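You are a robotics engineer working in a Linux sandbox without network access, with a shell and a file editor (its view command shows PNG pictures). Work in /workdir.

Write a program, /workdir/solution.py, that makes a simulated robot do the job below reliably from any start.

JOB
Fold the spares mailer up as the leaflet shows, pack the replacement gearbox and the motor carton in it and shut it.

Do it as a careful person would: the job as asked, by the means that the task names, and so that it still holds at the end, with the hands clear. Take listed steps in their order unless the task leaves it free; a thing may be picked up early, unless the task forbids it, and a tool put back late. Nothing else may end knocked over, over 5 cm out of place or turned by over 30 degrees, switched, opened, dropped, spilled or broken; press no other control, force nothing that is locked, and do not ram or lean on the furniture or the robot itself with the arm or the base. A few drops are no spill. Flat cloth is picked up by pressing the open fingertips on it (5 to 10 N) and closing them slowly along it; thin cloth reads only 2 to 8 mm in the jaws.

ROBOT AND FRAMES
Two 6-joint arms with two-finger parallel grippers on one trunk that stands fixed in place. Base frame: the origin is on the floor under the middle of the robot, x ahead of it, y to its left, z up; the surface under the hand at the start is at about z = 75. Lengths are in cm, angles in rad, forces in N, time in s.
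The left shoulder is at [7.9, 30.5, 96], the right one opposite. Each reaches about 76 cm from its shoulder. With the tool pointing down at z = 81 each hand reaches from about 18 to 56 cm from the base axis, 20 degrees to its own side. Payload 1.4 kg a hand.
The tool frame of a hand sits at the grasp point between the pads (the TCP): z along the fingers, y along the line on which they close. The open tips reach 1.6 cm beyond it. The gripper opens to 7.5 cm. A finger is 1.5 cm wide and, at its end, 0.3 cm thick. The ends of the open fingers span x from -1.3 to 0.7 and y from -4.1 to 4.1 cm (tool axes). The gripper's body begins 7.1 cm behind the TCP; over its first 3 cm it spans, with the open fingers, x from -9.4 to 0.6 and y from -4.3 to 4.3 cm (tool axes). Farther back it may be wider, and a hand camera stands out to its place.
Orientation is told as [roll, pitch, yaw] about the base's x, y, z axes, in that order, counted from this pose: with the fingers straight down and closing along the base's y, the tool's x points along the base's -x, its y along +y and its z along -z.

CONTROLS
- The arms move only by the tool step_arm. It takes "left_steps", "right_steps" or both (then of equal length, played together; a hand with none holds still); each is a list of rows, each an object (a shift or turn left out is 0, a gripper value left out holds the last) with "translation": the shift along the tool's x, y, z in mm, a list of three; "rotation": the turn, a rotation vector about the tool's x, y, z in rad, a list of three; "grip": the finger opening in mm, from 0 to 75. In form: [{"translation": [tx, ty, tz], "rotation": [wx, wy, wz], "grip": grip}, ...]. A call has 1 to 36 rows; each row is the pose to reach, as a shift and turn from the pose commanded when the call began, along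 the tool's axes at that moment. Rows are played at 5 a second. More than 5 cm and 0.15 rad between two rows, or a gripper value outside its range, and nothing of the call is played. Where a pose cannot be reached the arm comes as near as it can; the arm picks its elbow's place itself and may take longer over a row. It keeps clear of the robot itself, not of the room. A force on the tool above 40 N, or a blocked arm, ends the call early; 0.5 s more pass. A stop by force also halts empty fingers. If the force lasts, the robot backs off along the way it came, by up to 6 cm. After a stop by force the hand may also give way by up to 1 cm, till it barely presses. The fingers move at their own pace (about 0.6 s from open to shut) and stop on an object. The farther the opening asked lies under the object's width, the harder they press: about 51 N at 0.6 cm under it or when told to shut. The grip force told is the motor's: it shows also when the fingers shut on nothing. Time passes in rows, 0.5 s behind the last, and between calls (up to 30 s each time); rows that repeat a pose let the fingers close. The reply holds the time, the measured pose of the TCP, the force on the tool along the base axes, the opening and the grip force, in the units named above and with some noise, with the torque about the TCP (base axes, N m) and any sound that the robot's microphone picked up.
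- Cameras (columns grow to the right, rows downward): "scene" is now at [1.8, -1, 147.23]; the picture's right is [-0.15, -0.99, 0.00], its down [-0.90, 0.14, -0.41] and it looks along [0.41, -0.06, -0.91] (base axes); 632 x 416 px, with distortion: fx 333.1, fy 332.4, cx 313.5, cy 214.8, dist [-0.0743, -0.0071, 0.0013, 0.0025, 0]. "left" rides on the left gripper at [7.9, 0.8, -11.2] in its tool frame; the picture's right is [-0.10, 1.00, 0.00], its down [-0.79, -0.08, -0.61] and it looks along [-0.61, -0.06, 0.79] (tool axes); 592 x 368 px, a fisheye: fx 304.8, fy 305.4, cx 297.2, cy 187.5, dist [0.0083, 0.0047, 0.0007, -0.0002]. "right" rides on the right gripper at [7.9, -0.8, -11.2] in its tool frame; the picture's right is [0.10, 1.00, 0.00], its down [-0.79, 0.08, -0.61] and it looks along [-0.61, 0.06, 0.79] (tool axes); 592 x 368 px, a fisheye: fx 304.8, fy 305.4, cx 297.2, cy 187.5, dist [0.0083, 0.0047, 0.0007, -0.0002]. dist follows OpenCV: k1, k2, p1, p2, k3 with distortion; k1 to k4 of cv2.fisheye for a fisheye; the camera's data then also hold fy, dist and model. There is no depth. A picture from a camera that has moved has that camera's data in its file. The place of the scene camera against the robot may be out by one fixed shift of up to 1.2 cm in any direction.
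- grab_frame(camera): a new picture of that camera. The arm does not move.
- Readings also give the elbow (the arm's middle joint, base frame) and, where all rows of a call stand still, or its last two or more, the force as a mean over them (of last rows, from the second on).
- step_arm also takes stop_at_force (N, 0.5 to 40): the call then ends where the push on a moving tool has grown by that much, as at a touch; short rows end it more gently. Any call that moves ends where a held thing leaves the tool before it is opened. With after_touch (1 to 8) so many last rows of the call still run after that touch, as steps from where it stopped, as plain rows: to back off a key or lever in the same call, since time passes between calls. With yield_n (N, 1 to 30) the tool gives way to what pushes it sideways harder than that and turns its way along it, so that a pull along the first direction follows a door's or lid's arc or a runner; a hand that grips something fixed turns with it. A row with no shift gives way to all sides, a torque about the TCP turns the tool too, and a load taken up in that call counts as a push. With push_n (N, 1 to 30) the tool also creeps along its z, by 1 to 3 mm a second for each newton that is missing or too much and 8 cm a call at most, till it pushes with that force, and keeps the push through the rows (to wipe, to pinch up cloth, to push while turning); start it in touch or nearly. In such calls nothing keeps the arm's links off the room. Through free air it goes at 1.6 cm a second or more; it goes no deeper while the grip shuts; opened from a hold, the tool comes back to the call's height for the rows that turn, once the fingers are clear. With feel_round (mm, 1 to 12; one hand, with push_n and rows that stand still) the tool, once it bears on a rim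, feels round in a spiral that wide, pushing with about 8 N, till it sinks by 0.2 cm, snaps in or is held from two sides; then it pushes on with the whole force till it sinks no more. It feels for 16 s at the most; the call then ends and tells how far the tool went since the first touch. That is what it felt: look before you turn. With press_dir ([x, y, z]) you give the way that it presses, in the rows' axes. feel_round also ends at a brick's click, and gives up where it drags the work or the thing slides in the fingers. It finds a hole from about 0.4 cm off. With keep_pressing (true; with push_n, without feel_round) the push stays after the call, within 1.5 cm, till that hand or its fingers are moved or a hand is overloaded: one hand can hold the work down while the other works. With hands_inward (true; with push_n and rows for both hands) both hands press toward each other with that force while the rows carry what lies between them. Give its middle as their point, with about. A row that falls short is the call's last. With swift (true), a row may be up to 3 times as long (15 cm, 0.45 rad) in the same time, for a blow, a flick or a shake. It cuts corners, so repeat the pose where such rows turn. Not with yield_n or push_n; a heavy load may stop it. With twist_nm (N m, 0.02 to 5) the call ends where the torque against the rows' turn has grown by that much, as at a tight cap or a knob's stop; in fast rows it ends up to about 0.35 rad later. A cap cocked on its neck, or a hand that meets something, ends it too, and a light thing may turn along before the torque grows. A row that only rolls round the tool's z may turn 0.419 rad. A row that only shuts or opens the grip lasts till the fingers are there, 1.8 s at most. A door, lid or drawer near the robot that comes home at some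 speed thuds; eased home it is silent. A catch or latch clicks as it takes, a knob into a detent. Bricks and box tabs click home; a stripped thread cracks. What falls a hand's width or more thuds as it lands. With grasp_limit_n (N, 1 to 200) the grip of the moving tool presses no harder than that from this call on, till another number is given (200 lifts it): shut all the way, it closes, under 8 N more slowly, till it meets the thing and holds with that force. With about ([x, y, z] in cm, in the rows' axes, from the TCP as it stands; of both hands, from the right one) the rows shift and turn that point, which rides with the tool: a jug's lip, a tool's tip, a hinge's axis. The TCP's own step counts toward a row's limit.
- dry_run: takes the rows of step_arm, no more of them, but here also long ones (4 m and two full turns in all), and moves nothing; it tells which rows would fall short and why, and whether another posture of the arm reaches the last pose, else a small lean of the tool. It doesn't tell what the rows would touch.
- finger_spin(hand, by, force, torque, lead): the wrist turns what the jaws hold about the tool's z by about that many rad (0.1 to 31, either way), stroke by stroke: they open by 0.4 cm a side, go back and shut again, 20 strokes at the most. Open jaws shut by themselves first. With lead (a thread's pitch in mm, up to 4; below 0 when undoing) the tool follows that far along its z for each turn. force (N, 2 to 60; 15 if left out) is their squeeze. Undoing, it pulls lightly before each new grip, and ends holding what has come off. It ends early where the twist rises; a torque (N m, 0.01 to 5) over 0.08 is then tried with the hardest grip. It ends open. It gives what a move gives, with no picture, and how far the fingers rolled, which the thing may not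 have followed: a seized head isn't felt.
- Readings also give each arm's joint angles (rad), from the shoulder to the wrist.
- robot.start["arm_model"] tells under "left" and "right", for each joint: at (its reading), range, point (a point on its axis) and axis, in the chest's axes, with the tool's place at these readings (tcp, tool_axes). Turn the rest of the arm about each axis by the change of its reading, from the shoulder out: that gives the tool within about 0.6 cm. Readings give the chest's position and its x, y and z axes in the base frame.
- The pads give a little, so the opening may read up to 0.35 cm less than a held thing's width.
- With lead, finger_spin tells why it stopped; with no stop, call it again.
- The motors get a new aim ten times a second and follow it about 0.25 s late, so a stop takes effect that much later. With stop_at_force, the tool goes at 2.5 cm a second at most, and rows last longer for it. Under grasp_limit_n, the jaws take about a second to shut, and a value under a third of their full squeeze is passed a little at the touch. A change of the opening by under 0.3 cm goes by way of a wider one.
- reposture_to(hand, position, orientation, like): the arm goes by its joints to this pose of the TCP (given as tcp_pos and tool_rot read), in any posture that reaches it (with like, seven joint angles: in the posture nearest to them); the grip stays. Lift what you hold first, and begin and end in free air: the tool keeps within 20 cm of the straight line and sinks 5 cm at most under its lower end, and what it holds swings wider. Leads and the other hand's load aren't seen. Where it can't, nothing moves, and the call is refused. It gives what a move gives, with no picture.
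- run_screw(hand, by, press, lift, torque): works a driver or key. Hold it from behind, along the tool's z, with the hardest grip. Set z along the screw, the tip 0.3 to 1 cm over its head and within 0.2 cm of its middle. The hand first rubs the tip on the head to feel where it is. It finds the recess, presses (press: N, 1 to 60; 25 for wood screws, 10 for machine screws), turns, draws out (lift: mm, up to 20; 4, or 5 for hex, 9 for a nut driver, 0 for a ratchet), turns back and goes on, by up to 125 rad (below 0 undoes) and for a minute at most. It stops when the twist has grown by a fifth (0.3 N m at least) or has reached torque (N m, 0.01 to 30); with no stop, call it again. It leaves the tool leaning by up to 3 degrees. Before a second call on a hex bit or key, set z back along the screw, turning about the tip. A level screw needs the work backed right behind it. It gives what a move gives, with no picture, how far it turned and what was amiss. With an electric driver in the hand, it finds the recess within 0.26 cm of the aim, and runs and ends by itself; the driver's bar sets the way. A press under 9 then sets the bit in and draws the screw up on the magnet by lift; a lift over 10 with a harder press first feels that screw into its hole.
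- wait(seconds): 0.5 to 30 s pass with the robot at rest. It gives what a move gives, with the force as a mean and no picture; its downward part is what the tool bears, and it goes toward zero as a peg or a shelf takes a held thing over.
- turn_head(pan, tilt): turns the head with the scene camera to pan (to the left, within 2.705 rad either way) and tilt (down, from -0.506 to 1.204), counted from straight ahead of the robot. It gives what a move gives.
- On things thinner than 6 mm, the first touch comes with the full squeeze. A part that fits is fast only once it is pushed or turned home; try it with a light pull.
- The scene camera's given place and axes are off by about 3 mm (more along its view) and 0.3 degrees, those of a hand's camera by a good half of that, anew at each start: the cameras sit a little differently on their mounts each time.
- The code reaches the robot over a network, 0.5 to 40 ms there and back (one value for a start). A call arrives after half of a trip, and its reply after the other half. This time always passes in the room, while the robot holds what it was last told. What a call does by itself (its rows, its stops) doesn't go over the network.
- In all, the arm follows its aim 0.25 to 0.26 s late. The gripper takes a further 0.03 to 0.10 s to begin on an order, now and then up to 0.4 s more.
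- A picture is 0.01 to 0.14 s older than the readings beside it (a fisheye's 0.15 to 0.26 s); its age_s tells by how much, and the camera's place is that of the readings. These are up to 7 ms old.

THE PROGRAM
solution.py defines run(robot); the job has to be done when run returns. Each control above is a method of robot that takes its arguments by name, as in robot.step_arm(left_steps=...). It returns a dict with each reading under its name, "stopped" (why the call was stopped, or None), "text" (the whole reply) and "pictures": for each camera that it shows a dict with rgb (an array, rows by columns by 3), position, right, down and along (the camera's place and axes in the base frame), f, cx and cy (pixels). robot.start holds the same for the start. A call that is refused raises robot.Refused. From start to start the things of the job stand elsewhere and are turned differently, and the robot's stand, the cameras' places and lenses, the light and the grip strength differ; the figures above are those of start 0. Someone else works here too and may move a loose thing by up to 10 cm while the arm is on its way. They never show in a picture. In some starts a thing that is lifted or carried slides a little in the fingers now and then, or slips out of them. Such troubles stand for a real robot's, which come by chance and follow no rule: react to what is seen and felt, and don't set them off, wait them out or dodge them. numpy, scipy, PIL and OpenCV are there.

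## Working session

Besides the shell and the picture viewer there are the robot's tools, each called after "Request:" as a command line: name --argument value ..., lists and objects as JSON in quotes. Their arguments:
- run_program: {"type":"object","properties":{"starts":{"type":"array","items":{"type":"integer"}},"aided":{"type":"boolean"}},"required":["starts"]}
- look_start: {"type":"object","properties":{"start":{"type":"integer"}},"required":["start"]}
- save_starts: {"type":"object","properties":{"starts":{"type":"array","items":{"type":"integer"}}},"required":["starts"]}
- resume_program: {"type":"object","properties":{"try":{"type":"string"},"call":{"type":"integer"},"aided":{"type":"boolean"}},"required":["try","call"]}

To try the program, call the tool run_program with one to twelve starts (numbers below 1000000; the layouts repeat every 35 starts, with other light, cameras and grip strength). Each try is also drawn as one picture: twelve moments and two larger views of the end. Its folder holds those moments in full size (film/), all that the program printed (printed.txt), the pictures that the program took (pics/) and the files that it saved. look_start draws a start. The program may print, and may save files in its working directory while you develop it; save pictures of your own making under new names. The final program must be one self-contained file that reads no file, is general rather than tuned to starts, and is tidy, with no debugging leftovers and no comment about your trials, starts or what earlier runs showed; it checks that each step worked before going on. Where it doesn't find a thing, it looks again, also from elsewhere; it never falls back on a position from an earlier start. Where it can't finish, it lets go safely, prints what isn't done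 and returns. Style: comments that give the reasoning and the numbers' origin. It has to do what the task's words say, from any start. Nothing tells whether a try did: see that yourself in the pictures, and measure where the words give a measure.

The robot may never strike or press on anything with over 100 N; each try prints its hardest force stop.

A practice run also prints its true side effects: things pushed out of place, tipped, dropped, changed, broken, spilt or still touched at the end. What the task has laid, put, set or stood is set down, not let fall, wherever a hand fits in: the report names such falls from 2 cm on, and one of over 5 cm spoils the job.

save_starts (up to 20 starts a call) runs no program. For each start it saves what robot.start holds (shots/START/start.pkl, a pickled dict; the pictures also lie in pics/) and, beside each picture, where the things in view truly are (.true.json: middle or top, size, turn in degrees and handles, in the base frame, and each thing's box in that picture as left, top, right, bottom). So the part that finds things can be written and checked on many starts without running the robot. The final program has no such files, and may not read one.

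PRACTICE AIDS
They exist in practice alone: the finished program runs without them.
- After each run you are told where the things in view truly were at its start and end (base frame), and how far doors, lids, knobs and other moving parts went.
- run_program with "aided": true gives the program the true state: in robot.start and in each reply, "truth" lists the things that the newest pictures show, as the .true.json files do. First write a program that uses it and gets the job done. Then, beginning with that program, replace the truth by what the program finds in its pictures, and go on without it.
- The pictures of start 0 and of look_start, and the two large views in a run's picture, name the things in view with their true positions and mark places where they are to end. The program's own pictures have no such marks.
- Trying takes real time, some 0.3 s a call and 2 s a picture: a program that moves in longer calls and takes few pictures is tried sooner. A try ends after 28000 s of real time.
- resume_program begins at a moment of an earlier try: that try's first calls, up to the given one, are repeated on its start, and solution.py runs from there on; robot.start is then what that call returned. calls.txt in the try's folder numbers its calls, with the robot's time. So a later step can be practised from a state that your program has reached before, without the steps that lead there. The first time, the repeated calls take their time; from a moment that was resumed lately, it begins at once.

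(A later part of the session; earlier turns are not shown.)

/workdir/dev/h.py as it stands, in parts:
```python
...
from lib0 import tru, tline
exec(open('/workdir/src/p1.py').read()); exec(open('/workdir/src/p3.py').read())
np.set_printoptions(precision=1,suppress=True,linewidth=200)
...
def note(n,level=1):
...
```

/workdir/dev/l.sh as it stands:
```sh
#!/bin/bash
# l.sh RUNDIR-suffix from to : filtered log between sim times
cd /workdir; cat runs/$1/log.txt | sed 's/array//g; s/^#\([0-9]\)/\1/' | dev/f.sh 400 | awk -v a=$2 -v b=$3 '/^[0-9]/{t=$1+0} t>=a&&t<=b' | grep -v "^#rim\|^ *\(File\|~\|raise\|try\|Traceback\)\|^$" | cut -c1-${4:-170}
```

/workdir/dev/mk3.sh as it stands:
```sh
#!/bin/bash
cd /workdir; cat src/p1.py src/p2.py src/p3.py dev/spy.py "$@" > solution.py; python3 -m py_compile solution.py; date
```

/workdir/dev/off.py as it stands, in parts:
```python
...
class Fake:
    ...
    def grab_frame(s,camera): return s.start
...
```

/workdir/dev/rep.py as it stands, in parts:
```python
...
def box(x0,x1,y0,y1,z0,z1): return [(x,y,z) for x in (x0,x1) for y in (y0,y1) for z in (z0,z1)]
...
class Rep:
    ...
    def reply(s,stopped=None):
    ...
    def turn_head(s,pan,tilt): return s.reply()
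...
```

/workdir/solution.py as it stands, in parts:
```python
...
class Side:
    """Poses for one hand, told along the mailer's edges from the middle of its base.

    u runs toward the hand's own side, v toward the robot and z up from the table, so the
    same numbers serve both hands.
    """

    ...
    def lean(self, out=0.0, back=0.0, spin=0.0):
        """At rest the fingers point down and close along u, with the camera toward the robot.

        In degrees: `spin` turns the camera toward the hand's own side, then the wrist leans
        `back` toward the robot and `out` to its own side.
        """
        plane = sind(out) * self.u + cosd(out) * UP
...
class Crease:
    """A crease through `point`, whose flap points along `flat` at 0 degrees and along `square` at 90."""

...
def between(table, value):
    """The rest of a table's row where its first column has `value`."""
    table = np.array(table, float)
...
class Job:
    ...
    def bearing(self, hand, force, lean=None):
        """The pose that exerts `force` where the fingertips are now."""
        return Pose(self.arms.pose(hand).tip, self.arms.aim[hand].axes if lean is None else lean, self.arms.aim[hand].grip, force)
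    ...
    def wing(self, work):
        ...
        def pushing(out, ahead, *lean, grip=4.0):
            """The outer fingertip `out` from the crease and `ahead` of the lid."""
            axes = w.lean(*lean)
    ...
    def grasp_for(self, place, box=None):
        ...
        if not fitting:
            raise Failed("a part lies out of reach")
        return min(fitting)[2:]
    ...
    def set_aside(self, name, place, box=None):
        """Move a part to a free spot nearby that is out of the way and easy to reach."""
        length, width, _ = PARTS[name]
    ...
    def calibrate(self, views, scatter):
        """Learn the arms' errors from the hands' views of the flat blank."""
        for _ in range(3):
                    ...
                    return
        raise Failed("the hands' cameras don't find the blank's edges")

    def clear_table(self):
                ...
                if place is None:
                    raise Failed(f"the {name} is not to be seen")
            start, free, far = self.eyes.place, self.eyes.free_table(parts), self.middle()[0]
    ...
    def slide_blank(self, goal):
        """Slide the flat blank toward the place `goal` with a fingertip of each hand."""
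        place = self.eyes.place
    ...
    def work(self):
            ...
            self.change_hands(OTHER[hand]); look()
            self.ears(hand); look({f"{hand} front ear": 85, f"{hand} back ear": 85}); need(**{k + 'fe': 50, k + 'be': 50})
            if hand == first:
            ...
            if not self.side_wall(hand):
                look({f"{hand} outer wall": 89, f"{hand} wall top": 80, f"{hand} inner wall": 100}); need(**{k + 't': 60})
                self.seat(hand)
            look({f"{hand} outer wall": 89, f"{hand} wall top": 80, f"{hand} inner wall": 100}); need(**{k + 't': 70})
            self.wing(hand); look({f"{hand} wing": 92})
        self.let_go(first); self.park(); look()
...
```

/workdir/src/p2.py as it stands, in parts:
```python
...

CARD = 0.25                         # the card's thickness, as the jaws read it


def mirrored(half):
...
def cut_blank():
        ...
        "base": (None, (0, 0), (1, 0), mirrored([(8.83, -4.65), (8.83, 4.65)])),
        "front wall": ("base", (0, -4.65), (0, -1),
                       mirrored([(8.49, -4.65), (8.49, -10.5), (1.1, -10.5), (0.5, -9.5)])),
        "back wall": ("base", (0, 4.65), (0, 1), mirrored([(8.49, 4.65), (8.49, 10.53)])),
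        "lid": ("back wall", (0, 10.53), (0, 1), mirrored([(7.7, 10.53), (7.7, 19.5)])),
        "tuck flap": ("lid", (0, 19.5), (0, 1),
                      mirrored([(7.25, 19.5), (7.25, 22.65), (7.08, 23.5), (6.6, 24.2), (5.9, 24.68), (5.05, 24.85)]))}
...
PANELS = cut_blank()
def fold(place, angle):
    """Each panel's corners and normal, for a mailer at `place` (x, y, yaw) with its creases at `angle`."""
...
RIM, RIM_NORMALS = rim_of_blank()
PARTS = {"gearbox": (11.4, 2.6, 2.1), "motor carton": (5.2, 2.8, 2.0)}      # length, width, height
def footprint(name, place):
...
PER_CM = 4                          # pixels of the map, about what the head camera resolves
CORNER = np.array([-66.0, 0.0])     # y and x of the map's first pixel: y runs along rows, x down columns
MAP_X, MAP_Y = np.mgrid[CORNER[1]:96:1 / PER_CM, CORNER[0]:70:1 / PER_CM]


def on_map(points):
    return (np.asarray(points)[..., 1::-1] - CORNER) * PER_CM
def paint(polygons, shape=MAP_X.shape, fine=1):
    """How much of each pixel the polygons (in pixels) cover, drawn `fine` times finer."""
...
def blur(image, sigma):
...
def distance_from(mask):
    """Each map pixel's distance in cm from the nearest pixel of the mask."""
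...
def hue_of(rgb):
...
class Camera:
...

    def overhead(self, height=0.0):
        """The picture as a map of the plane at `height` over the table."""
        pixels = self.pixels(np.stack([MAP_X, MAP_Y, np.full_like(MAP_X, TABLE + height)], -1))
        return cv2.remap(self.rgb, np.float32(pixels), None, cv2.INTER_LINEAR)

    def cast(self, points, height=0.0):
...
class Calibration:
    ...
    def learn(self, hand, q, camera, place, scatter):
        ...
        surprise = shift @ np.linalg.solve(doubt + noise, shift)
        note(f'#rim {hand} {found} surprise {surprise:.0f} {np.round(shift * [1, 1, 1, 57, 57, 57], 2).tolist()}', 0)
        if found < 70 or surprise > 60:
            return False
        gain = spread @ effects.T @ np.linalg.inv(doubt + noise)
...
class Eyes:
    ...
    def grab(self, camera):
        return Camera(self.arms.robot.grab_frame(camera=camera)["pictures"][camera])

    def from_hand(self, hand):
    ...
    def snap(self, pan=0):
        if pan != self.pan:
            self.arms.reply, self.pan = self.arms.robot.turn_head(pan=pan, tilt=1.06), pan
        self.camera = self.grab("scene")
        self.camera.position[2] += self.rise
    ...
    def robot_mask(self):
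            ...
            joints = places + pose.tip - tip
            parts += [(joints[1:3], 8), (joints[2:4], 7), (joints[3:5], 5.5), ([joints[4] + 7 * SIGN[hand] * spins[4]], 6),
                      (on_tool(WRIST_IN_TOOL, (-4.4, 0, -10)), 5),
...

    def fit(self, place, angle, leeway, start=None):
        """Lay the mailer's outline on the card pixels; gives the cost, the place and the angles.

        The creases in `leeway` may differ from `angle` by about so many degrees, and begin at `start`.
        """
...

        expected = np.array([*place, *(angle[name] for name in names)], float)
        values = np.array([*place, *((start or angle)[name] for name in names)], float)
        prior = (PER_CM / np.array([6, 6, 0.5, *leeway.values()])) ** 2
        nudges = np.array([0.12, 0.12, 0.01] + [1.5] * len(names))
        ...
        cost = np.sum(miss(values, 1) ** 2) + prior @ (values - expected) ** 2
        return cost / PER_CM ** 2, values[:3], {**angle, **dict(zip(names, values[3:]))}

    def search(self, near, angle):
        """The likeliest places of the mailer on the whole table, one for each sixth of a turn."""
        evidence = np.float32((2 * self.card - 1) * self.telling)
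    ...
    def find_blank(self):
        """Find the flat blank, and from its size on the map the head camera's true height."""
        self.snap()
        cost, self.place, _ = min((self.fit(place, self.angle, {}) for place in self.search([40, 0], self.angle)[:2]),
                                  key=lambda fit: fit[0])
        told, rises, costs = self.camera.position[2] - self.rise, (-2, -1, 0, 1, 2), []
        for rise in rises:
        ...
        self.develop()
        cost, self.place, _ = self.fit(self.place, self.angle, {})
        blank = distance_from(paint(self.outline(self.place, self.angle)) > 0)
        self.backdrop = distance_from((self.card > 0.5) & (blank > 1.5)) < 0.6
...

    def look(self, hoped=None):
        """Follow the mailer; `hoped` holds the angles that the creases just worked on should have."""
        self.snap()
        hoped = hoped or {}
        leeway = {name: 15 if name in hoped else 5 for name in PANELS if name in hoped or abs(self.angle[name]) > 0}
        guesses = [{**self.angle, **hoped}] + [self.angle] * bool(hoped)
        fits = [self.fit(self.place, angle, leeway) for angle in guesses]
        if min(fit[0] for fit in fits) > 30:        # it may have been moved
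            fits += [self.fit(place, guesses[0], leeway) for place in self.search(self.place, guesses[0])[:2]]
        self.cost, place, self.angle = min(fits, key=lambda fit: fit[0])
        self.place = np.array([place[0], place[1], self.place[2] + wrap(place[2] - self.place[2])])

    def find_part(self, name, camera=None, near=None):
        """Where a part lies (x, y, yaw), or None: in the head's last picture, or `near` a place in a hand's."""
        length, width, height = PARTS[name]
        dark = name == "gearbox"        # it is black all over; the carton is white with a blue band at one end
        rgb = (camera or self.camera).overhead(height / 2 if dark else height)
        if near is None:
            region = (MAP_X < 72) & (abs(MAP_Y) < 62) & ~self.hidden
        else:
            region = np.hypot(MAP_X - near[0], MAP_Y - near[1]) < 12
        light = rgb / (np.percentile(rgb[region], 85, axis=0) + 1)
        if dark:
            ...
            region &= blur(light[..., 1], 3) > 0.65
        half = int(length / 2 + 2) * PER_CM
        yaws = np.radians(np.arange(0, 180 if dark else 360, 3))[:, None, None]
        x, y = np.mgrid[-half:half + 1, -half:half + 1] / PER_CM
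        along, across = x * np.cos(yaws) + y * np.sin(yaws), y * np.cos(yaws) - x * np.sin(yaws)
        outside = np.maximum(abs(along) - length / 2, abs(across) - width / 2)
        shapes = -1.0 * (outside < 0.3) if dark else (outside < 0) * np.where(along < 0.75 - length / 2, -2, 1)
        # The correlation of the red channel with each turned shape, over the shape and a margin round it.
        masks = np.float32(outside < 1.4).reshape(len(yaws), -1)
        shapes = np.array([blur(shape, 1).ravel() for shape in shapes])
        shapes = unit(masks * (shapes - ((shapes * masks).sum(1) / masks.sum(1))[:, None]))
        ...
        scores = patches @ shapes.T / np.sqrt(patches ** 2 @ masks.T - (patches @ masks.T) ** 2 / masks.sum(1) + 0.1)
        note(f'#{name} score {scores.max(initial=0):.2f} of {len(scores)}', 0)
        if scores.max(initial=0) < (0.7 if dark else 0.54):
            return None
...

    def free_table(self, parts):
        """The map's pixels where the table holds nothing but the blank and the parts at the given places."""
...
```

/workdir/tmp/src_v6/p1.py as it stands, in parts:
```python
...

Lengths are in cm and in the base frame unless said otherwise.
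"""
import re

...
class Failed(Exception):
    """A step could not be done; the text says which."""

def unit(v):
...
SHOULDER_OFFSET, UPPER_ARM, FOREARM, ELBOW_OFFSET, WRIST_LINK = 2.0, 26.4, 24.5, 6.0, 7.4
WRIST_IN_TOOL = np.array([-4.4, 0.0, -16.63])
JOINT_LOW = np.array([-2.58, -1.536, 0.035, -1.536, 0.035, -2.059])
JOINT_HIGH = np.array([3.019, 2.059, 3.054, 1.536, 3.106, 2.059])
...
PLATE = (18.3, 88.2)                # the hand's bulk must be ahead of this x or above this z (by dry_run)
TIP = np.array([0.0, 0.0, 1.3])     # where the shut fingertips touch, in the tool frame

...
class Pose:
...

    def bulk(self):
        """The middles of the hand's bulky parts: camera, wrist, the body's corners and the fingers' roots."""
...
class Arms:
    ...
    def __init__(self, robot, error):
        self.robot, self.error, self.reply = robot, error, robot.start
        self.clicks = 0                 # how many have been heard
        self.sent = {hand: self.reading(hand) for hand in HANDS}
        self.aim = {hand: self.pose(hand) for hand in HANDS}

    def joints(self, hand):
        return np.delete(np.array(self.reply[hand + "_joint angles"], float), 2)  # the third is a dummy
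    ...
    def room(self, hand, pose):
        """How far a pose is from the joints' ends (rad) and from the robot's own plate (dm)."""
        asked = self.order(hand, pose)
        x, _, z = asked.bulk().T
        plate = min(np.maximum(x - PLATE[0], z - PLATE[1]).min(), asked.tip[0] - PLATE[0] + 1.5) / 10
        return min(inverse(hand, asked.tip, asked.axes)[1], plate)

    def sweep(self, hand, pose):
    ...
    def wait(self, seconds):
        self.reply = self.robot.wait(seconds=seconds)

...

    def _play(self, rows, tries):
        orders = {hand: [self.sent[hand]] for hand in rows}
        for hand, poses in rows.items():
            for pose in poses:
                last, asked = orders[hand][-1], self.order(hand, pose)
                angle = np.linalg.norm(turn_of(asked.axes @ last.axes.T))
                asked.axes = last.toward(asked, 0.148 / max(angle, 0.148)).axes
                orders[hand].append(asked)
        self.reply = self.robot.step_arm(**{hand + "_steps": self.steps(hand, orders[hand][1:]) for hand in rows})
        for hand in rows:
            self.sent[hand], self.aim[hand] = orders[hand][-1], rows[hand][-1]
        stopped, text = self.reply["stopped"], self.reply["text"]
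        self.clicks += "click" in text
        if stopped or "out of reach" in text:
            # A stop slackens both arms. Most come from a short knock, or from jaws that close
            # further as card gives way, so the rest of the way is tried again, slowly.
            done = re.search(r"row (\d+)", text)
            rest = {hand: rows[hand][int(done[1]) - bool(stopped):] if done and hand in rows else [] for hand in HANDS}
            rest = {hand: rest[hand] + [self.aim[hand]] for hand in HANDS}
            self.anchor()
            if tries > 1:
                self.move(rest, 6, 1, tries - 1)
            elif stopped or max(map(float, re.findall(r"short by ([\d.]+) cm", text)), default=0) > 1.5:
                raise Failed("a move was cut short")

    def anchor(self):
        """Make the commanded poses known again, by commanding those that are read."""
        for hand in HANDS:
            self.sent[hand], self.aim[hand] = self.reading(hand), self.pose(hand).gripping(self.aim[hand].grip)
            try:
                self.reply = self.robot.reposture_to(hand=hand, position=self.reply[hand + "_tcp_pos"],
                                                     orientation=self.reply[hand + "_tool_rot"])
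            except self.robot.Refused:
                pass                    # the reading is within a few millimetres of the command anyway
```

```bash
cd /workdir && for s in 0 4 7 10 13 14 18 22 27 33; do echo "== $s: $(grep -a " close:\| down: .*w0.9\|click\| seat:\| seated:\| slack:" runs/053_start$s/log.txt | sed 's/.*click.*/CLICK/; s/^[0-9.]* \([a-z]*\):.*/\1/' | tr '\n' ' ')"; done; dev/l.sh 053_start0 85 420 170 | grep -v "crank\|trace\|  lift" | head -120
```

```text
== 0: close down CLICK down slack close down down down slack CLICK seat seated 
== 4: close down down down slack CLICK seat seated close down down CLICK down slack 
== 7: close CLICK down down down slack seat seat seat seat seated close down CLICK down slack 
== 10: close CLICK down slack close down down down slack CLICK seat seated 
== 13: close CLICK down slack close down down slack CLICK seat seated 
== 14: close down CLICK down slack close down down down slack CLICK seat seated 
== 18: close down CLICK down slack close down down down slack CLICK seat seated 
== 22: close down CLICK down slack close down down slack CLICK seat seated 
== 27: close down CLICK down slack close down down down slack CLICK seat seated 
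== 33: close CLICK down slack close down down CLICK down slack seat seat seat seat seated 
85.5 lift: R 24.1 -0.2 4.8 F -7 0 2 | B=7 LID=8 T=3
86.8 lift: R 22.5 -0.2 8.9 F -6 0 1 | B=13 LID=15 T=6
88.2 lift: R 19.8 -0.2 12.2 F -5 0 0 | B=11 LID=36
88.2 lift: | 
90.3 let go: L 0.2 0.2 0.4 F -1 0 -16 R 26.4 -0. 3.2 F 0 0 -1 | LID=13 B=0 T=0
93.2 over: L 12.9 2.4 3.1 F 0 0 0 R 12. 2.4 3.2 F -1 0 -2 | 
94.7 tilt: R 12.2 2.3 0.7 F -2 0 -6 | tilt11 LID=11
95.8 under: L 9.1 2.7 1.4 F -1 0 -1 | tilt11
99.0 pin: L 9.4 2.6 1. F -2 0 0 R 2.2 2.5 0.5 F -3 0 -17 | tilt5 F=13 B=5
107.5 140: | 
108.8 hold: L 2. 2.7 2.5 F -6 0 -12 | F=140 lfe=-12 rfe=-12
108.8 look 84 cost 2 at [38.7 -1.1] 180 err [-0.1 -0.6] 0.3 F:142 LID:11 T:3 lfe:0(-12) rfe:0(-12)
113.2 under: R 18.1 2. 1.5 F 0 0 1 | F=143 B=6 LID=24 T=2
117.9 108: | 
121.6 back: R 9.2 1.9 1.4 F -2 -1 0 | B=31 LID=15
127.4 110: | 
127.4 look 99 cost 1 at [38.7 -0.9] 181 err [-0.1 -0.6] -0.0 B:129 LID:4 lfe:0(-14) rfe:0(-14)
130.0 F back: L 4. 2.6 4.1 F 0 0 0 R 2.4 2.1 3.7 F -4 0 -5 | F=106 B=130 LID=12 lfe=0 rfe=0
130.0 look 101 cost 2 at [38.6 -0.8] 181 err [-0.2 -0.5] -0.0 F:142(106) B:134(130) LID:5(12) T:4(-0)
133.0 150: | 
133.7 hold: R 0.6 2.2 2.9 F -7 0 -16 | lbe=-12 rbe=-12
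154.2 hold: | 
158.4 off: L 17.8 4.1 8.8 F 2 0 2 R 23.8 4. 7.8 F 2 1 2 | M 38.9 0.3 180 F=85 B=84 LID=0 rbe=0
158.4 look 108 cost 4 at [38.7 -0.2] 180 err [-0.2 -0.5] -0.5 F:87 B:82 T:0 lbe:0(-13)
164.3 pinch: L 17.1 4.6 8.9 F 2 1 2 R -5.1 2.4 4. F 0 0 -1 w0.26 | F=83 lbe=0
168.5 turned: R 2.5 1.6 4. F 0 1 0 w0.26 | M 42.4 0.4 -91 B=82
168.5 look 112 cost 5 at [42.4 -0.4] -91 err [-0.  -0.8] 0.1 F:87(82)
177.2 pinch: L 3.5 5.1 3.9 F 0 0 -1 w0.26 R 18.1 4. 10.9 F 0 0 0 | M 42.5 0.6 -88 F=86
177.2 look 119 cost 4 at [42.5  0.2] -88 err [ 0.  -0.4] -0.3
180.5 pin: L 3.5 5.1 3.7 F 0 0 -11 w0.26 R 17.1 -7.4 2.1 F -1 -1 0 | 
197.9 ear: | 
200.2 out: R 15. -0.9 1.9 F 0 -1 0 | rbe=90
217.1 ear: | 
219.6 out: R 14.9 1.1 1.7 F 2 1 2 | rfe=91
219.6 look 138 cost 6 at [42.6  0.3] -87 err [ 0.1 -0.4] 0.5 B:74(71) LID:-1 rfe:85(91) rbe:87
223.8 nudge: R 10.6 -4.7 10.2 F 0 0 0 | B=93 LID=4 rw=3
225.7 nudged: R 15.9 -8.5 9.1 F 0 0 0 | B=84
229.2 tilt: L 3.8 4.7 4.8 F -2 0 -2 w0.26 R 23.9 1.5 1.9 F 0 0 0 | tilt7 lo=3 lt=3
230.3 under: R 19. 1.5 1.2 F 1 0 0 | tilt6
232.3 down: L 3.7 4.9 3.7 F 0 0 -12 w0.26 | M 42.8 1.2 -87 ro=9 rt=5 ri=5 lo=0 lt=0
234.8 up: R 8.3 0.4 9.6 F -1 0 0 | ro=90 rt=7
   ! 243.7 ['stopped in row 7 (right hand): the held thing left the tool; the commanded pose is now the measured one']
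248.3 close: R 8.2 0.2 3. F 0 1 1 w0.92 | rt=70 ri=110
   ! 250.0 ['stopped in row 6 (right hand): the held thing left the tool; the commanded pose is now the measured one']
253.8 down: R 8.4 0.4 2.6 F 0 -1 -8 w0.92 | rw=0
   ! 255.8 ['heard: click']
255.8 down: R 8.4 0.5 2.4 F 0 0 -12 w0.93 | rt=80 ri=100
257.5 slack: R 8.4 0.2 2.7 F 0 -1 -1 w0.93 | 
258.9 open: R 8.5 0.3 2.6 F 0 0 0 w3.52 | 
260.8 off: R 17. 3. 10.1 F 0 0 0 w3.52 | 
260.8 look 166 cost 10 at [42.7  0.8] -88 err [-0.1 -0.3] -1.0 B:82 LID:6 rfe:85(89) ro:87 rt:80 ri:100
264.1 round: L 3.2 5.1 3.7 F 0 0 -12 w0.26 R 10.4 -5.8 10.1 F -1 -1 -1 w5.54 | 
266.0 pinch: R 10.1 -4.3 9.8 F 0 0 1 w0.21 | B=82 rw=31
268.5 90: R 8. -2.8 9.9 F 0 0 0 w0.21 | tilt2 F=88 rw=88
270.2 open: R 6.1 -2.5 10.4 F -1 2 2 w4.04 | LID=2
272.0 wing: R 2.9 -5.1 11.7 F -3 -2 -1 w4.04 | B=80 LID=-4 rw=161
287.3 out: R 20. 3. 13. F 0 0 0 | LID=0
287.3 look 174 cost 4 at [42.9  0.7] -87 err [ 0.1 -0.5] 0.3 rfe:85(89) rw:95(160)
296.9 pinch: L 17.9 3.9 10.9 F 1 0 1 R 3.6 5. 3.9 F 0 0 -1 w0.26 | M 43.1 0.9 -90 rw=95
296.9 look 181 cost 5 at [43.1  0.3] -90 err [ 0.  -0.6] -0.4 rfe:85(89)
300.2 pin: L 17. -7.4 2.1 F 0 0 0 R 3.8 5.1 3.6 F 0 0 -12 w0.26 | 
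316.5 ear: | 
318.9 out: L 15.1 -0.8 1.8 F 0 0 0 | lbe=81
336.8 ear: | 
339.8 out: L 14.9 1. 1.8 F 1 1 2 | lfe=93
339.8 look 200 cost 5 at [43.1  0. ] -92 err [ 0.  -0.7] -0.6 lfe:85(93) lbe:83 rfe:85(89)
344.2 tilt: L 24. 1.5 1.9 F -1 0 0 R 3.8 4.8 4.5 F -1 0 0 w0.26 | M 43.3 0.7 -92 tilt6
345.5 under: L 19.1 1.6 1.2 F 0 0 0 | tilt6
347.5 down: R 3.6 5. 3.7 F 0 0 -12 w0.26 | lo=9 lt=5 li=4
350.0 up: L 8.4 0.4 9.6 F -1 0 0 | lbe=90 lo=90 lt=7 li=6
359.0 close: L 8.4 0.1 2.7 F 0 1 2 w0.93 | lfe=90 lt=70 li=110
360.9 down: L 8.4 0.2 2.5 F 0 -1 -7 w0.94 | lt=74 li=106
362.9 down: L 8.5 0.8 1.4 F 1 2 -8 w0.94 | lt=78 li=102
364.8 down: L 8.5 1.4 0.8 F 2 2 -11 w0.93 | 
366.8 slack: L 8.3 0.9 1.2 F 0 -1 -2 w0.97 | tilt1
368.5 open: L 8.4 0.4 2.3 F 0 1 2 w3.46 | 
370.4 off: L 17. 3. 10. F 0 0 0 w3.46 | 
370.4 look 220 cost 4 at [43.3 -0.2] -92 err [ 0.  -0.7] -0.4 lfe:85(89) lbe:83(89) lo:89 lt:80(77) li:100 rfe:85(89)
   ! 375.8 ['heard: click']
375.8 seat: L 7.6 0.3 5.9 F -2 -2 -10 | lt=80 li=99
378.2 seated: L 16.8 3.1 9.9 F 1 0 1 | 
378.2 look 224 cost 3 at [43.4 -0.2] -92 err [ 0.1 -0.7] -0.4 lfe:85(89) lbe:83(91) rfe:85(89)
381.4 round: L 10.4 -6.2 10. F -1 -1 -1 w5.44 | 
382.7 pinch: L 9.8 -5.1 10.2 F 1 0 0 w0.21 | lw=29
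385.2 90: L 7.9 -3.7 10.4 F 0 2 0 w0.21 | lw=87
387.0 open: L 6. -3. 10.7 F -1 2 2 w4.04 | LID=4
388.7 wing: L 2.9 -5.6 11.7 F -3 -2 -1 w4.04 | LID=-4 lw=168
404.2 out: L 20. 3. 13.1 F 0 0 -1 | lw=166 LID=0
404.2 look 232 cost 3 at [43.4 -0.4] -92 err [ 0.  -0.8] 0.6 lfe:85(89) lbe:83(90) lw:98(166) rfe:85(89)
411.8 look 237 cost 3 at [43.4 -0.1] -93 err [-0.1 -0.6] 0.1 lfe:85(89) lbe:83(90) rfe:85(89)
#gearbox score 0.93 of 636
#gearbox score 0.83 of 632
415.1 over gearbox [45. 37.2 0. ] [45. 37.2 0. ] lean 22: L 37.4 3.3 7.9 F 0 0 0 w6.50 R 44.6 14.1 19.8 F 0 0 2 w7.46 | lw=99
419.4 grip: L 37.5 0.3 0.6 F 0 0 -1 w2.50 | 
```

```bash
cd /workdir && python3 - <<'E'
s=open('src/p1.py').read()
def rep(a,b):
    global s
    assert s.count(a)==1,a
    s=s.replace(a,b)
rep('''Lengths are in cm and in the base frame unless said otherwise.
''','''The blank is slid square to the robot, and its long walls are raised by one hand from each side.
The box is then turned to face the robot. While one hand holds its front wall, the other folds the
ears in, rolls the side wall over them and folds the lid's wing; then the hands change over. The
parts are set down inside, the box is turned sideways again, and the lid is tucked in.

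Two things shape every step. The card springs back to about 0.6 of the angle it was bent to, less
8 degrees, so each crease is bent far past square and held there for a while. And the arms are soft
and misread their own pose, so they are calibrated on the blank, and push by leading their joints.

Lengths are in cm and in the base frame, forces in N; creases and leans are in degrees.
''')
rep('"""A step could not be done; the text says which."""','"""A step went wrong; the text says what was seen or felt."""')
rep('''    def bulk(self):''','''    def carried(self, start, end):
        """Riding with the mailer from one place (x, y, yaw) to another."""
        swing = about_z(end[2] - start[2])
        return Pose(swing @ (self.tip - [*start[:2], 0]) + [*end[:2], 0], swing @ self.axes, self.grip)

    def bulk(self):''')
rep('''        self.clicks = 0                 # how many have been heard
''','''        self.clicks = 0                 # how many have been heard
        self.rack = (np.inf, -np.inf)   # the near corner of the rack to the right of the table, once it is seen
''')
rep('''    def joints(self, hand):''','''    def call(self, control, **arguments):
        self.reply = getattr(self.robot, control)(**arguments)
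        self.clicks += "click" in self.reply["text"]

    def joints(self, hand):''')
rep('''        """How far a pose is from the joints' ends (rad) and from the robot's own plate (dm)."""
        asked = self.order(hand, pose)
        x, _, z = asked.bulk().T
        plate = min(np.maximum(x - PLATE[0], z - PLATE[1]).min(), asked.tip[0] - PLATE[0] + 1.5) / 10
        return min(inverse(hand, asked.tip, asked.axes)[1], plate)
''','''        """How far a pose is from the joints' ends (rad), and from the robot's own plate and the rack (dm)."""
        asked = self.order(hand, pose)
        q, joints = inverse(hand, asked.tip, asked.axes)
        x, _, z = asked.bulk().T
        plate = min(np.maximum(x - PLATE[0], z - PLATE[1]).min(), asked.tip[0] - PLATE[0] + 1.5)
        _, _, places, spins = forward(hand, q)
        x, y, _ = np.vstack([pose.bulk(), places[4] + WRIST_MOTOR * SIGN[hand] * spins[4]]).T
        rack = np.maximum(self.rack[0] - x, y - self.rack[1]).min() - 4         # the radius of those parts
        return min(joints, plate / 10, rack / 10)
''')
rep('''WRIST_IN_TOOL = np.array([-4.4, 0.0, -16.63])
''','''WRIST_IN_TOOL = np.array([-4.4, 0.0, -16.63])
''')
rep('''TIP = np.array([0.0, 0.0, 1.3]) ''','''WRIST_MOTOR = 7.0                   # how far it stands out from the wrist, as the head camera shows
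TIP = np.array([0.0, 0.0, 1.3]) ''')
rep('self.reply = self.robot.wait(seconds=seconds)','self.call("wait", seconds=seconds)')
i=s.index('    def _play(')
s=s[:i]+'''    def _play(self, rows, tries):
        orders = {hand: [self.sent[hand]] for hand in rows}
        for hand, poses in rows.items():
            for pose in poses:
                last, asked = orders[hand][-1], self.order(hand, pose)
                for _ in range(3):      # at a joint's end, give up some of the lean rather than the place
                    q = inverse(hand, asked.tip, asked.axes)[0]
                    asked.axes = forward(hand, np.clip(q, JOINT_LOW + 0.02, JOINT_HIGH - 0.02))[1]
                angle = np.linalg.norm(turn_of(asked.axes @ last.axes.T))
                asked.axes = last.toward(asked, 0.148 / max(angle, 0.148)).axes
                orders[hand].append(asked)
        self.call("step_arm", **{hand + "_steps": self.steps(hand, orders[hand][1:]) for hand in rows})
        for hand in rows:
            self.sent[hand], self.aim[hand] = orders[hand][-1], rows[hand][-1]
        stopped, text = self.reply["stopped"], self.reply["text"]
        if not stopped and "out of reach" not in text:
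            return
        # A stop slackens both arms. Most come from the joints' friction on top of a push, or from jaws
        # that close further as card gives way, so the rest of the way is tried again, slowly.
        done = re.search(r"row (\\d+)", text)
        rest = {hand: rows[hand][int(done[1]) - bool(stopped):] if done else [] for hand in rows}
        rest = {hand: rest.get(hand, []) + [self.aim[hand]] for hand in HANDS}
        short = max(map(float, re.findall(r"short by ([\\d.]+) cm", text)), default=0)
        self.anchor()
        if "click" in text:             # a tab has gone home, and the push has done its work
            rest.update({hand: [self.aim[hand]] for hand in rows})
        if tries > 1 and "leant on" not in text:
            self.move(rest, 6, 1, tries - 1)
        elif stopped or short > 1.5 or any(np.linalg.norm(self.aim[h].tip - rest[h][-1].tip) > 2 for h in rows):
            raise Failed(stopped or "a pose is out of reach")

    def anchor(self):
        """Make the commanded poses known again, by commanding those that are read."""
        for hand in HANDS:
            self.sent[hand], self.aim[hand] = self.reading(hand), self.pose(hand).gripping(self.aim[hand].grip)
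            try:
                self.call("reposture_to", hand=hand, position=self.reply[hand + "_tcp_pos"],
                          orientation=self.reply[hand + "_tool_rot"])
            except self.robot.Refused:
                pass                    # the reading is within a few millimetres of the command anyway
'''
open('src/p1.py','w').write(s)

s=open('src/p2.py').read()
rep('''        note(f'#rim {hand} {found} surprise {surprise:.0f} {np.round(shift * [1, 1, 1, 57, 57, 57], 2).tolist()}', 0)
        if found < 70 or surprise > 60:
''','''        if found < 70 or surprise > 60:             # under 28 cm of rim, or ten times the surprise to expect
''')
rep('''        note(f'#{name} score {scores.max(initial=0):.2f} of {len(scores)}', 0)
''','')
rep('''        return Camera(self.arms.robot.grab_frame(camera=camera)["pictures"][camera])
''','''        return Camera(self.arms.robot.grab_frame(camera=camera)["pictures"][camera])
''')
rep('''            self.arms.reply, self.pan = self.arms.robot.turn_head(pan=pan, tilt=1.06), pan
''','''            self.arms.call("turn_head", pan=pan, tilt=1.06)         # this tilt centres the working place
            self.pan = pan
''')
rep("[joints[4] + 7 * SIGN[hand] * spins[4]], 6),","[joints[4] + WRIST_MOTOR * SIGN[hand] * spins[4]], 6),")
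rep('''        pixels = self.pixels(np.stack([MAP_X, MAP_Y, np.full_like(MAP_X, TABLE + height)], -1))
        return cv2.remap(self.rgb, np.float32(pixels), None, cv2.INTER_LINEAR)
''','''        return self.colours(MAP_X, MAP_Y, height)
''')
rep('''    def overhead(self, height=0.0):''','''    def colours(self, x, y, height, place=(0, 0, 0)):
        """The picture's colours at a grid of points, told from a place (x, y, yaw) on the table."""
        points = np.stack(np.broadcast_arrays(x, y, height), -1) @ about_z(place[2]).T + [*place[:2], TABLE]
        return cv2.remap(self.rgb, np.float32(self.pixels(points)), None, cv2.INTER_LINEAR)

    def overhead(self, height=0.0):''')
rep('''    def fit(self, place, angle, leeway, start=None):''','''    def fit(self, place, angle, leeway):''')
rep("by about so many degrees, and begin at `start`.","by about so many degrees.")
rep('''        expected = np.array([*place, *(angle[name] for name in names)], float)
        values = np.array([*place, *((start or angle)[name] for name in names)], float)
''','''        values = expected = np.array([*place, *(angle[name] for name in names)], float)
''')
rep('''        self.snap()
        cost, self.place, _ = min((self.fit(place, self.angle, {}) for place in self.search([40, 0], self.angle)[:2]),
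                                  key=lambda fit: fit[0])
''','''        for pan in PANS:
            self.snap(pan)
            fits = [self.fit(place, self.angle, {}) for place in self.search([40, 0], self.angle)[:2]]
            cost, self.place, _ = min(fits, key=lambda fit: fit[0])
            if cost < 2 * MISFIT:
                break
        else:
            raise Failed("the flat mailer is not to be seen")
''')
rep('''        cost, self.place, _ = self.fit(self.place, self.angle, {})
        blank''','''        self.place = self.fit(self.place, self.angle, {})[1]
        blank''')
rep('''< 0.6
        return cost

''','''< 0.6

    def find_rack(self):
        """The near corner of the rack's blue post, which stands 3 cm beside the table, or None."""
        red, green, blue = np.moveaxis(self.rgb, -1, 0)
        post = distance_from((blue < 1.7 * red + 8) | (blue < 1.3 * green) | (MAP_Y > -30)) > 0.7
        return (MAP_X[post].min() + 3.5, MAP_Y[post].max() - 2.5) if post.sum() > 5 * PER_CM ** 2 else None

''')
i,j=s.index('    def look(self'),s.index('    def find_part(')
s=s[:i]+'''    def look(self, hoped=None):
        """Follow the mailer; `hoped` holds the angles that the creases just worked on should have."""
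        self.snap()
        hoped = hoped or {}
        leeway = {name: 15 if name in hoped else 5 for name in PANELS if name in hoped or abs(self.angle[name]) > 0}
        guesses = [{name: angle + share * (hoped.get(name, angle) - angle) for name, angle in self.angle.items()}
                   for share in ((1, 0.5, 0) if hoped else (0,))]
        fits = [self.fit(self.place, angle, leeway) for angle in guesses]
        if min(fit[0] for fit in fits) > MISFIT / 2:        # it may have been moved
            fits += [self.fit(place, angle, leeway) for angle in guesses[::2]
                     for place in self.search(self.place, angle)[:2]]
        # A crease that the hands hide fits at any angle, so the other guesses must be better by some cm2.
        cost, place, angle = min(fits, key=lambda fit: fit[0] + 3 * (fit is not fits[0]))
        if cost > MISFIT:
            raise Failed("the mailer doesn't look as it should")
        self.place, self.angle = np.array([*place[:2], self.place[2] + wrap(place[2] - self.place[2])]), angle

'''+s[j:]
rep('''MAP_X, MAP_Y = np.mgrid[CORNER[1]:96:1 / PER_CM, CORNER[0]:70:1 / PER_CM]
''','''MAP_X, MAP_Y = np.mgrid[CORNER[1]:96:1 / PER_CM, CORNER[0]:70:1 / PER_CM]
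PANS = (0, 0.45, -0.45)             # the head's turns that between them show the whole table
MISFIT = 60                         # cm2 of card where none should be, or the reverse: a panel's worth
''')
rep('''    def find_part(self, name, camera=None, near=None):
        """Where a part lies (x, y, yaw), or None: in the head's last picture, or `near` a place in a hand's."""
        length, width, height = PARTS[name]
        dark = name == "gearbox"        # it is black all over; the carton is white with a blue band at one end
        rgb = (camera or self.camera).overhead(height / 2 if dark else height)
        if near is None:
            region = (MAP_X < 72) & (abs(MAP_Y) < 62) & ~self.hidden
        else:
            region = np.hypot(MAP_X - near[0], MAP_Y - near[1]) < 12
''','''    def find_part(self, name, camera=None, near=None, radius=12):
        """Where a part lies (x, y, yaw), or None: in the head's last picture, or `near` a place in a hand's."""
        length, width, height = PARTS[name]
        dark = name == "gearbox"        # it is black all over; the carton is white with a blue band at one end
        rgb = (camera or self.camera).overhead(height / 2 if dark else height)
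        if camera is None:
            region, slant = (MAP_X < 72) & (abs(MAP_Y) < 62) & ~self.hidden, np.array([0.5, 0])
        else:
            region = np.hypot(MAP_X - near[0], MAP_Y - near[1]) < radius
            slant = (near[:2] - camera.position[:2]) / (camera.position[2] - TABLE)
''')
rep('''        along, across = x * np.cos(yaws) + y * np.sin(yaws), y * np.cos(yaws) - x * np.sin(yaws)
        outside = np.maximum(abs(along) - length / 2, abs(across) - width / 2)
        shapes = -1.0 * (outside < 0.3) if dark''','''        along, across = x * np.cos(yaws) + y * np.sin(yaws), y * np.cos(yaws) - x * np.sin(yaws)
        if dark:                        # seen aslant, its sides add to its outline
            length = length + height * abs(slant[0] * np.cos(yaws) + slant[1] * np.sin(yaws))
            width = width + height * abs(slant[1] * np.cos(yaws) - slant[0] * np.sin(yaws))
        outside = np.maximum(abs(along) - length / 2, abs(across) - width / 2)
        shapes = -1.0 * (outside < 0) if dark''')
rep("half = int(length / 2 + 2) * PER_CM","half = int(length / 2 + 2.35) * PER_CM")
rep('''    def free_table(self, parts):''','''    def offset_in_box(self, name, raised=0.0):
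        """How far a part in the open box, or `raised` over it, is to the left of its middle, or None."""
        length, _, height = PARTS[name]
        x, y = np.mgrid[-11:11.01:1 / PER_CM, -5:4.3:1 / PER_CM]
        table = np.percentile(self.rgb[(abs(MAP_X - 42) < 18) & (abs(MAP_Y) < 35)], 80, axis=0)
        light = blur(self.camera.colours(x, y, CARD + height + raised, self.place), 0.8) / table
        if name != "gearbox":           # nothing else in the box is both bright and not brown
            white = (light[..., 2] > np.maximum(0.8 * light[..., 0], 0.33)) & (abs(x) < 7.7) & (y > -3)
            return -np.mean(x[white]) if white.sum() > 5 * PER_CM ** 2 else None
        # The fingers may hide the gearbox's middle, so look for its ends: steps to black, a length apart.
        shade = cv2.blur(np.log(np.clip(light[..., 0], 0.15, 0.45)), (3, 1))
        step, span = shade[4:] - shade[:-4], round(length * PER_CM)
        first, last = (-step).max(1)[:-span].clip(0), step.max(1)[span:].clip(0)
        both = first * last
        return -(x[2 + both.argmax(), 0] + length / 2) if both.max() > 0.1 else None

    def lid_height(self, hand):
        """How high the card stands at the front wall, for a hand that looks across the box from behind."""
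        camera = self.from_hand(hand)
        x, z = np.mgrid[-2:2:0.2, 3:12:0.1]
        brown = np.median(hue_of(camera.colours(x, -HALF_WIDTH, z, self.place)), 0) > np.mean(two_hues(camera.rgb))
        return z[0, -1 if brown.all() else brown.argmin()]

    def free_table(self, parts):''')
rep('''CARD = 0.25                         # the card's thickness, as the jaws read it
''','''CARD = 0.25                         # the card's thickness, as the jaws read it
HALF_LENGTH, HALF_WIDTH, HEIGHT, LID = 8.83, 4.65, 5.88, 8.97       # from crease to crease, as in cut_blank
''')
open('src/p2.py','w').write(s)
E
cat > src/p3.py <<'E'


# ------------------------------------------------------------------------------------ the job

FACING = -np.pi / 2                 # the mailer's yaw when its front wall faces the robot
SIDEWAYS = np.pi                    # and when its lid is on the right


class Side:
    """Poses for one hand, told along the mailer's edges from the middle of its base.

    u runs toward the hand's own side, v toward the robot and z up from the table, so the
    same numbers serve both hands.
    """

    def __init__(self, hand, place):
        axes = about_z(wrap(place[2], np.pi / 2))
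        self.origin = np.array([place[0], place[1], TABLE])
        self.u, self.v = SIGN[hand] * axes[:, 1], -axes[:, 0]

    def lean(self, out=0.0, back=0.0, spin=0.0):
        """At rest the fingers point down and close along u, with the camera toward the robot.

        `spin` turns the camera toward the hand's own side, then the wrist leans `back` toward
        the robot and `out` to its own side.
        """
        plane = sind(out) * self.u + cosd(out) * UP
        across = cosd(out) * self.u - sind(out) * UP
        along = -(cosd(back) * plane + sind(back) * self.v)
        return tool_axes(along, cosd(spin) * (cosd(back) * self.v - sind(back) * plane) + sind(spin) * across)

    def __call__(self, u, v, z, out=0.0, back=0.0, grip=0.0, spin=0.0):
        return Pose(self.origin + u * self.u + v * self.v + z * UP, self.lean(out, back, spin), grip)


class Crease:
    """A crease through `point`, whose flap points along `flat` at 0 degrees and along `square` at 90."""

    def __init__(self, point, flat, square):
        self.point, self.flat, self.square = point, flat, square

    def along(self, angle):
        return cosd(angle) * self.flat + sind(angle) * self.square

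    def at(self, angle, radius):
        return self.point + radius * self.along(angle)

    def polar(self, point):
        a, b = (point - self.point) @ self.flat, (point - self.point) @ self.square
        return (np.degrees(np.arctan2(b, a)) + 90) % 360 - 90, np.hypot(a, b)


def tool_axes(fingers, camera):
    """The tool's axes from the way the fingers point and the side that the camera is on."""
    return np.column_stack([camera, np.cross(fingers, camera), fingers])


def between(table, value):
    """The rest of a table's row where its first column has `value`."""
    table = np.array(table, float)
    return [np.interp(value, table[:, 0], column) for column in table[:, 1:].T]


class Job:
    """The steps. In each, `w` gives poses for the hand that works and `h` for the one that holds.

    The fingertips' places follow from the panels' sizes. The leans are those that keep the gripper's
    body, which reaches 9.4 cm to the side away from the camera, clear of the card and the table. The
    forces follow from the creases, which give at about 1.4 N cm for each cm of their length.
    """

    def __init__(self, robot):
        self.arms = Arms(robot, Calibration())
        self.eyes, self.move = Eyes(self.arms), self.arms.move
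        self.holder = None              # the hand that pinches the front wall
        self.taken_from = None          # the pose in which a part was last gripped
        self.free = self.busy = None    # maps of the bare table, and of the room that the folding needs

    def stages(self):
        """The steps in the leaflet's order: what each does, how, and the angles that it should leave."""
        yield "find the mailer", self.survey, {}
        yield "lay the blank square", self.square_up, {}
        yield "raise the long walls", self.long_walls, {"front wall": 85, "back wall": 82, "lid": 5}
        first = self.lid_hand()
        yield "turn the box to the robot", partial(self.hold, first), {}
        for hand in (first, OTHER[first]):
            yield f"fold the {hand} ears", partial(self.ears, hand), {f"{hand} front ear": 87, f"{hand} back ear": 87}
            yield f"roll the {hand} wall", partial(self.side_wall, hand), self.rolled(hand)
            yield f"fold the {hand} wing", partial(self.wing, hand), {f"{hand} wing": 94}
        for name in PARTS:
            yield f"pack the {name}", partial(self.pack, name), {}
        yield "see that the gearbox still lies clear of the wings", partial(self.pack, "gearbox"), {}
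        yield "fold the tuck flap", self.fold_tuck, {"tuck flap": 50, "lid": 0}
        yield "lower the lid", self.lower_lid, {"lid": 35, "tuck flap": 54}
        yield "shut the lid", self.shut, {"lid": 92, "tuck flap": 88}

    def insist(self, step, hoped):
        """Try a step until it has felt right and the head camera shows the creases near their angles."""
        for _ in range(4):
            try:
                step()
                return self.check(hoped)
            except (Failed, self.arms.robot.Refused) as error:
                trouble = str(error)
            self.withdraw()
            if self.eyes.place is not None:
                self.eyes.look(hoped)
        raise Failed(trouble)

    def check(self, hoped):
        self.eyes.look(hoped)
        for name, angle in hoped.items():
            if self.eyes.angle[name] < angle - 16:      # the camera tells an angle to within about 10 degrees
                raise Failed(f"the {name} stays at {self.eyes.angle[name]:.0f} degrees")

    # ---- skills that several steps share

    def side(self, hand):
        return Side(hand, self.eyes.place)

    def lid_hand(self):
        return "left" if np.cos(self.eyes.place[2]) > 0 else "right"

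    def middle(self, yaw=FACING):
        """Where both arms reach all round the box, 40 to 41.5 cm ahead by their own readings."""
        off = sum(self.arms.error(hand, inverse(hand, [38, 0, TABLE + 3], TOOL_DOWN)[0]) for hand in HANDS) / 2
        return np.array([*off[:2], yaw]) + ([41.5, self.shy_of_rack(46), 0] if yaw == FACING else [40, -1, 0])

    def shy_of_rack(self, reach):
        """How far to the left to work for a right wrist that goes out by `reach`, and up to 53 cm ahead."""
        return np.clip(self.arms.rack[1] + reach, 0, reach - 43.5) if self.arms.rack[0] < 53 else 0

    def height(self, hand):
        return self.arms.pose(hand).tip[2] - TABLE

    def holds_card(self, hand):
        return CARD / 2 < self.arms.width(hand) < 1.7 * CARD

    def holds_part(self, hand):
        return self.arms.aim[hand].grip == 0 and 1.6 < self.arms.width(hand) < 3.2

    def bearing(self, hand, force=(0, 0, 0)):
        """The pose that exerts `force` where the fingertips are now."""
        return Pose(self.arms.pose(hand).tip, self.arms.aim[hand].axes, self.arms.aim[hand].grip, force)

    @staticmethod
    def press(pin, force=15):
        return [pin.raised(1.6), pin.raised(1.2), pin, pin.pushing(-force / 2 * UP), pin.pushing(-force * UP)]

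    def lift_off(self, hand, by=2):
        pose = self.arms.aim[hand].pushing(0)
        return [pose, pose.raised(by)]

    def pinch(self, hand, pose):
        self.move({hand: pose}, 5, settle=2)
        if not self.holds_card(hand):
            raise Failed("the fingers have missed a flap")

    def park(self, *hands):
        """Take the hands out of the head camera's view: high rather than far out, where the rack may be."""
        axes = turn([0, -np.radians(30), 0]) @ TOOL_DOWN
        self.move({hand: self.arms.sweep(hand, Pose([29, 36 * SIGN[hand], TABLE + 27], axes))
                   for hand in hands or HANDS}, 22)

    def withdraw(self):
        """Put down or let go of whatever is held, and draw both hands clear."""
        self.holder = None
        self.move({hand: self.bearing(hand) for hand in HANDS}, 8)
        for hand in HANDS:
            pose = self.arms.aim[hand]
            if self.holds_part(hand) and self.taken_from is not None:
                self.move({hand: pose.raised(max(9 - self.height(hand), 0))}, 10)
                self.put_down(hand, self.taken_from, 9)
            elif self.height(hand) < 25:
                if self.arms.width(hand) > CARD / 2:
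                    pose = pose.gripping(min(self.arms.width(hand) + 1.5, 7.5))
                self.move({hand: [pose] * 3 + [pose.backed(7)]}, 10)
            self.move({hand: self.arms.aim[hand].raised(max(23 - self.height(hand), 0))})     # over the open lid
        self.park()

    def crank(self, hand, crease, way, force, inward=0.0, step=20):
        """Push a flap round its crease, each step from where the finger has got to.

        `way` lists angles up to the goal, each with the finger's radius and the hand's lean there.
        The flap gives at about `force`; a share of that is sent `inward`, against the finger's drift
        toward the flap's edge.
        """
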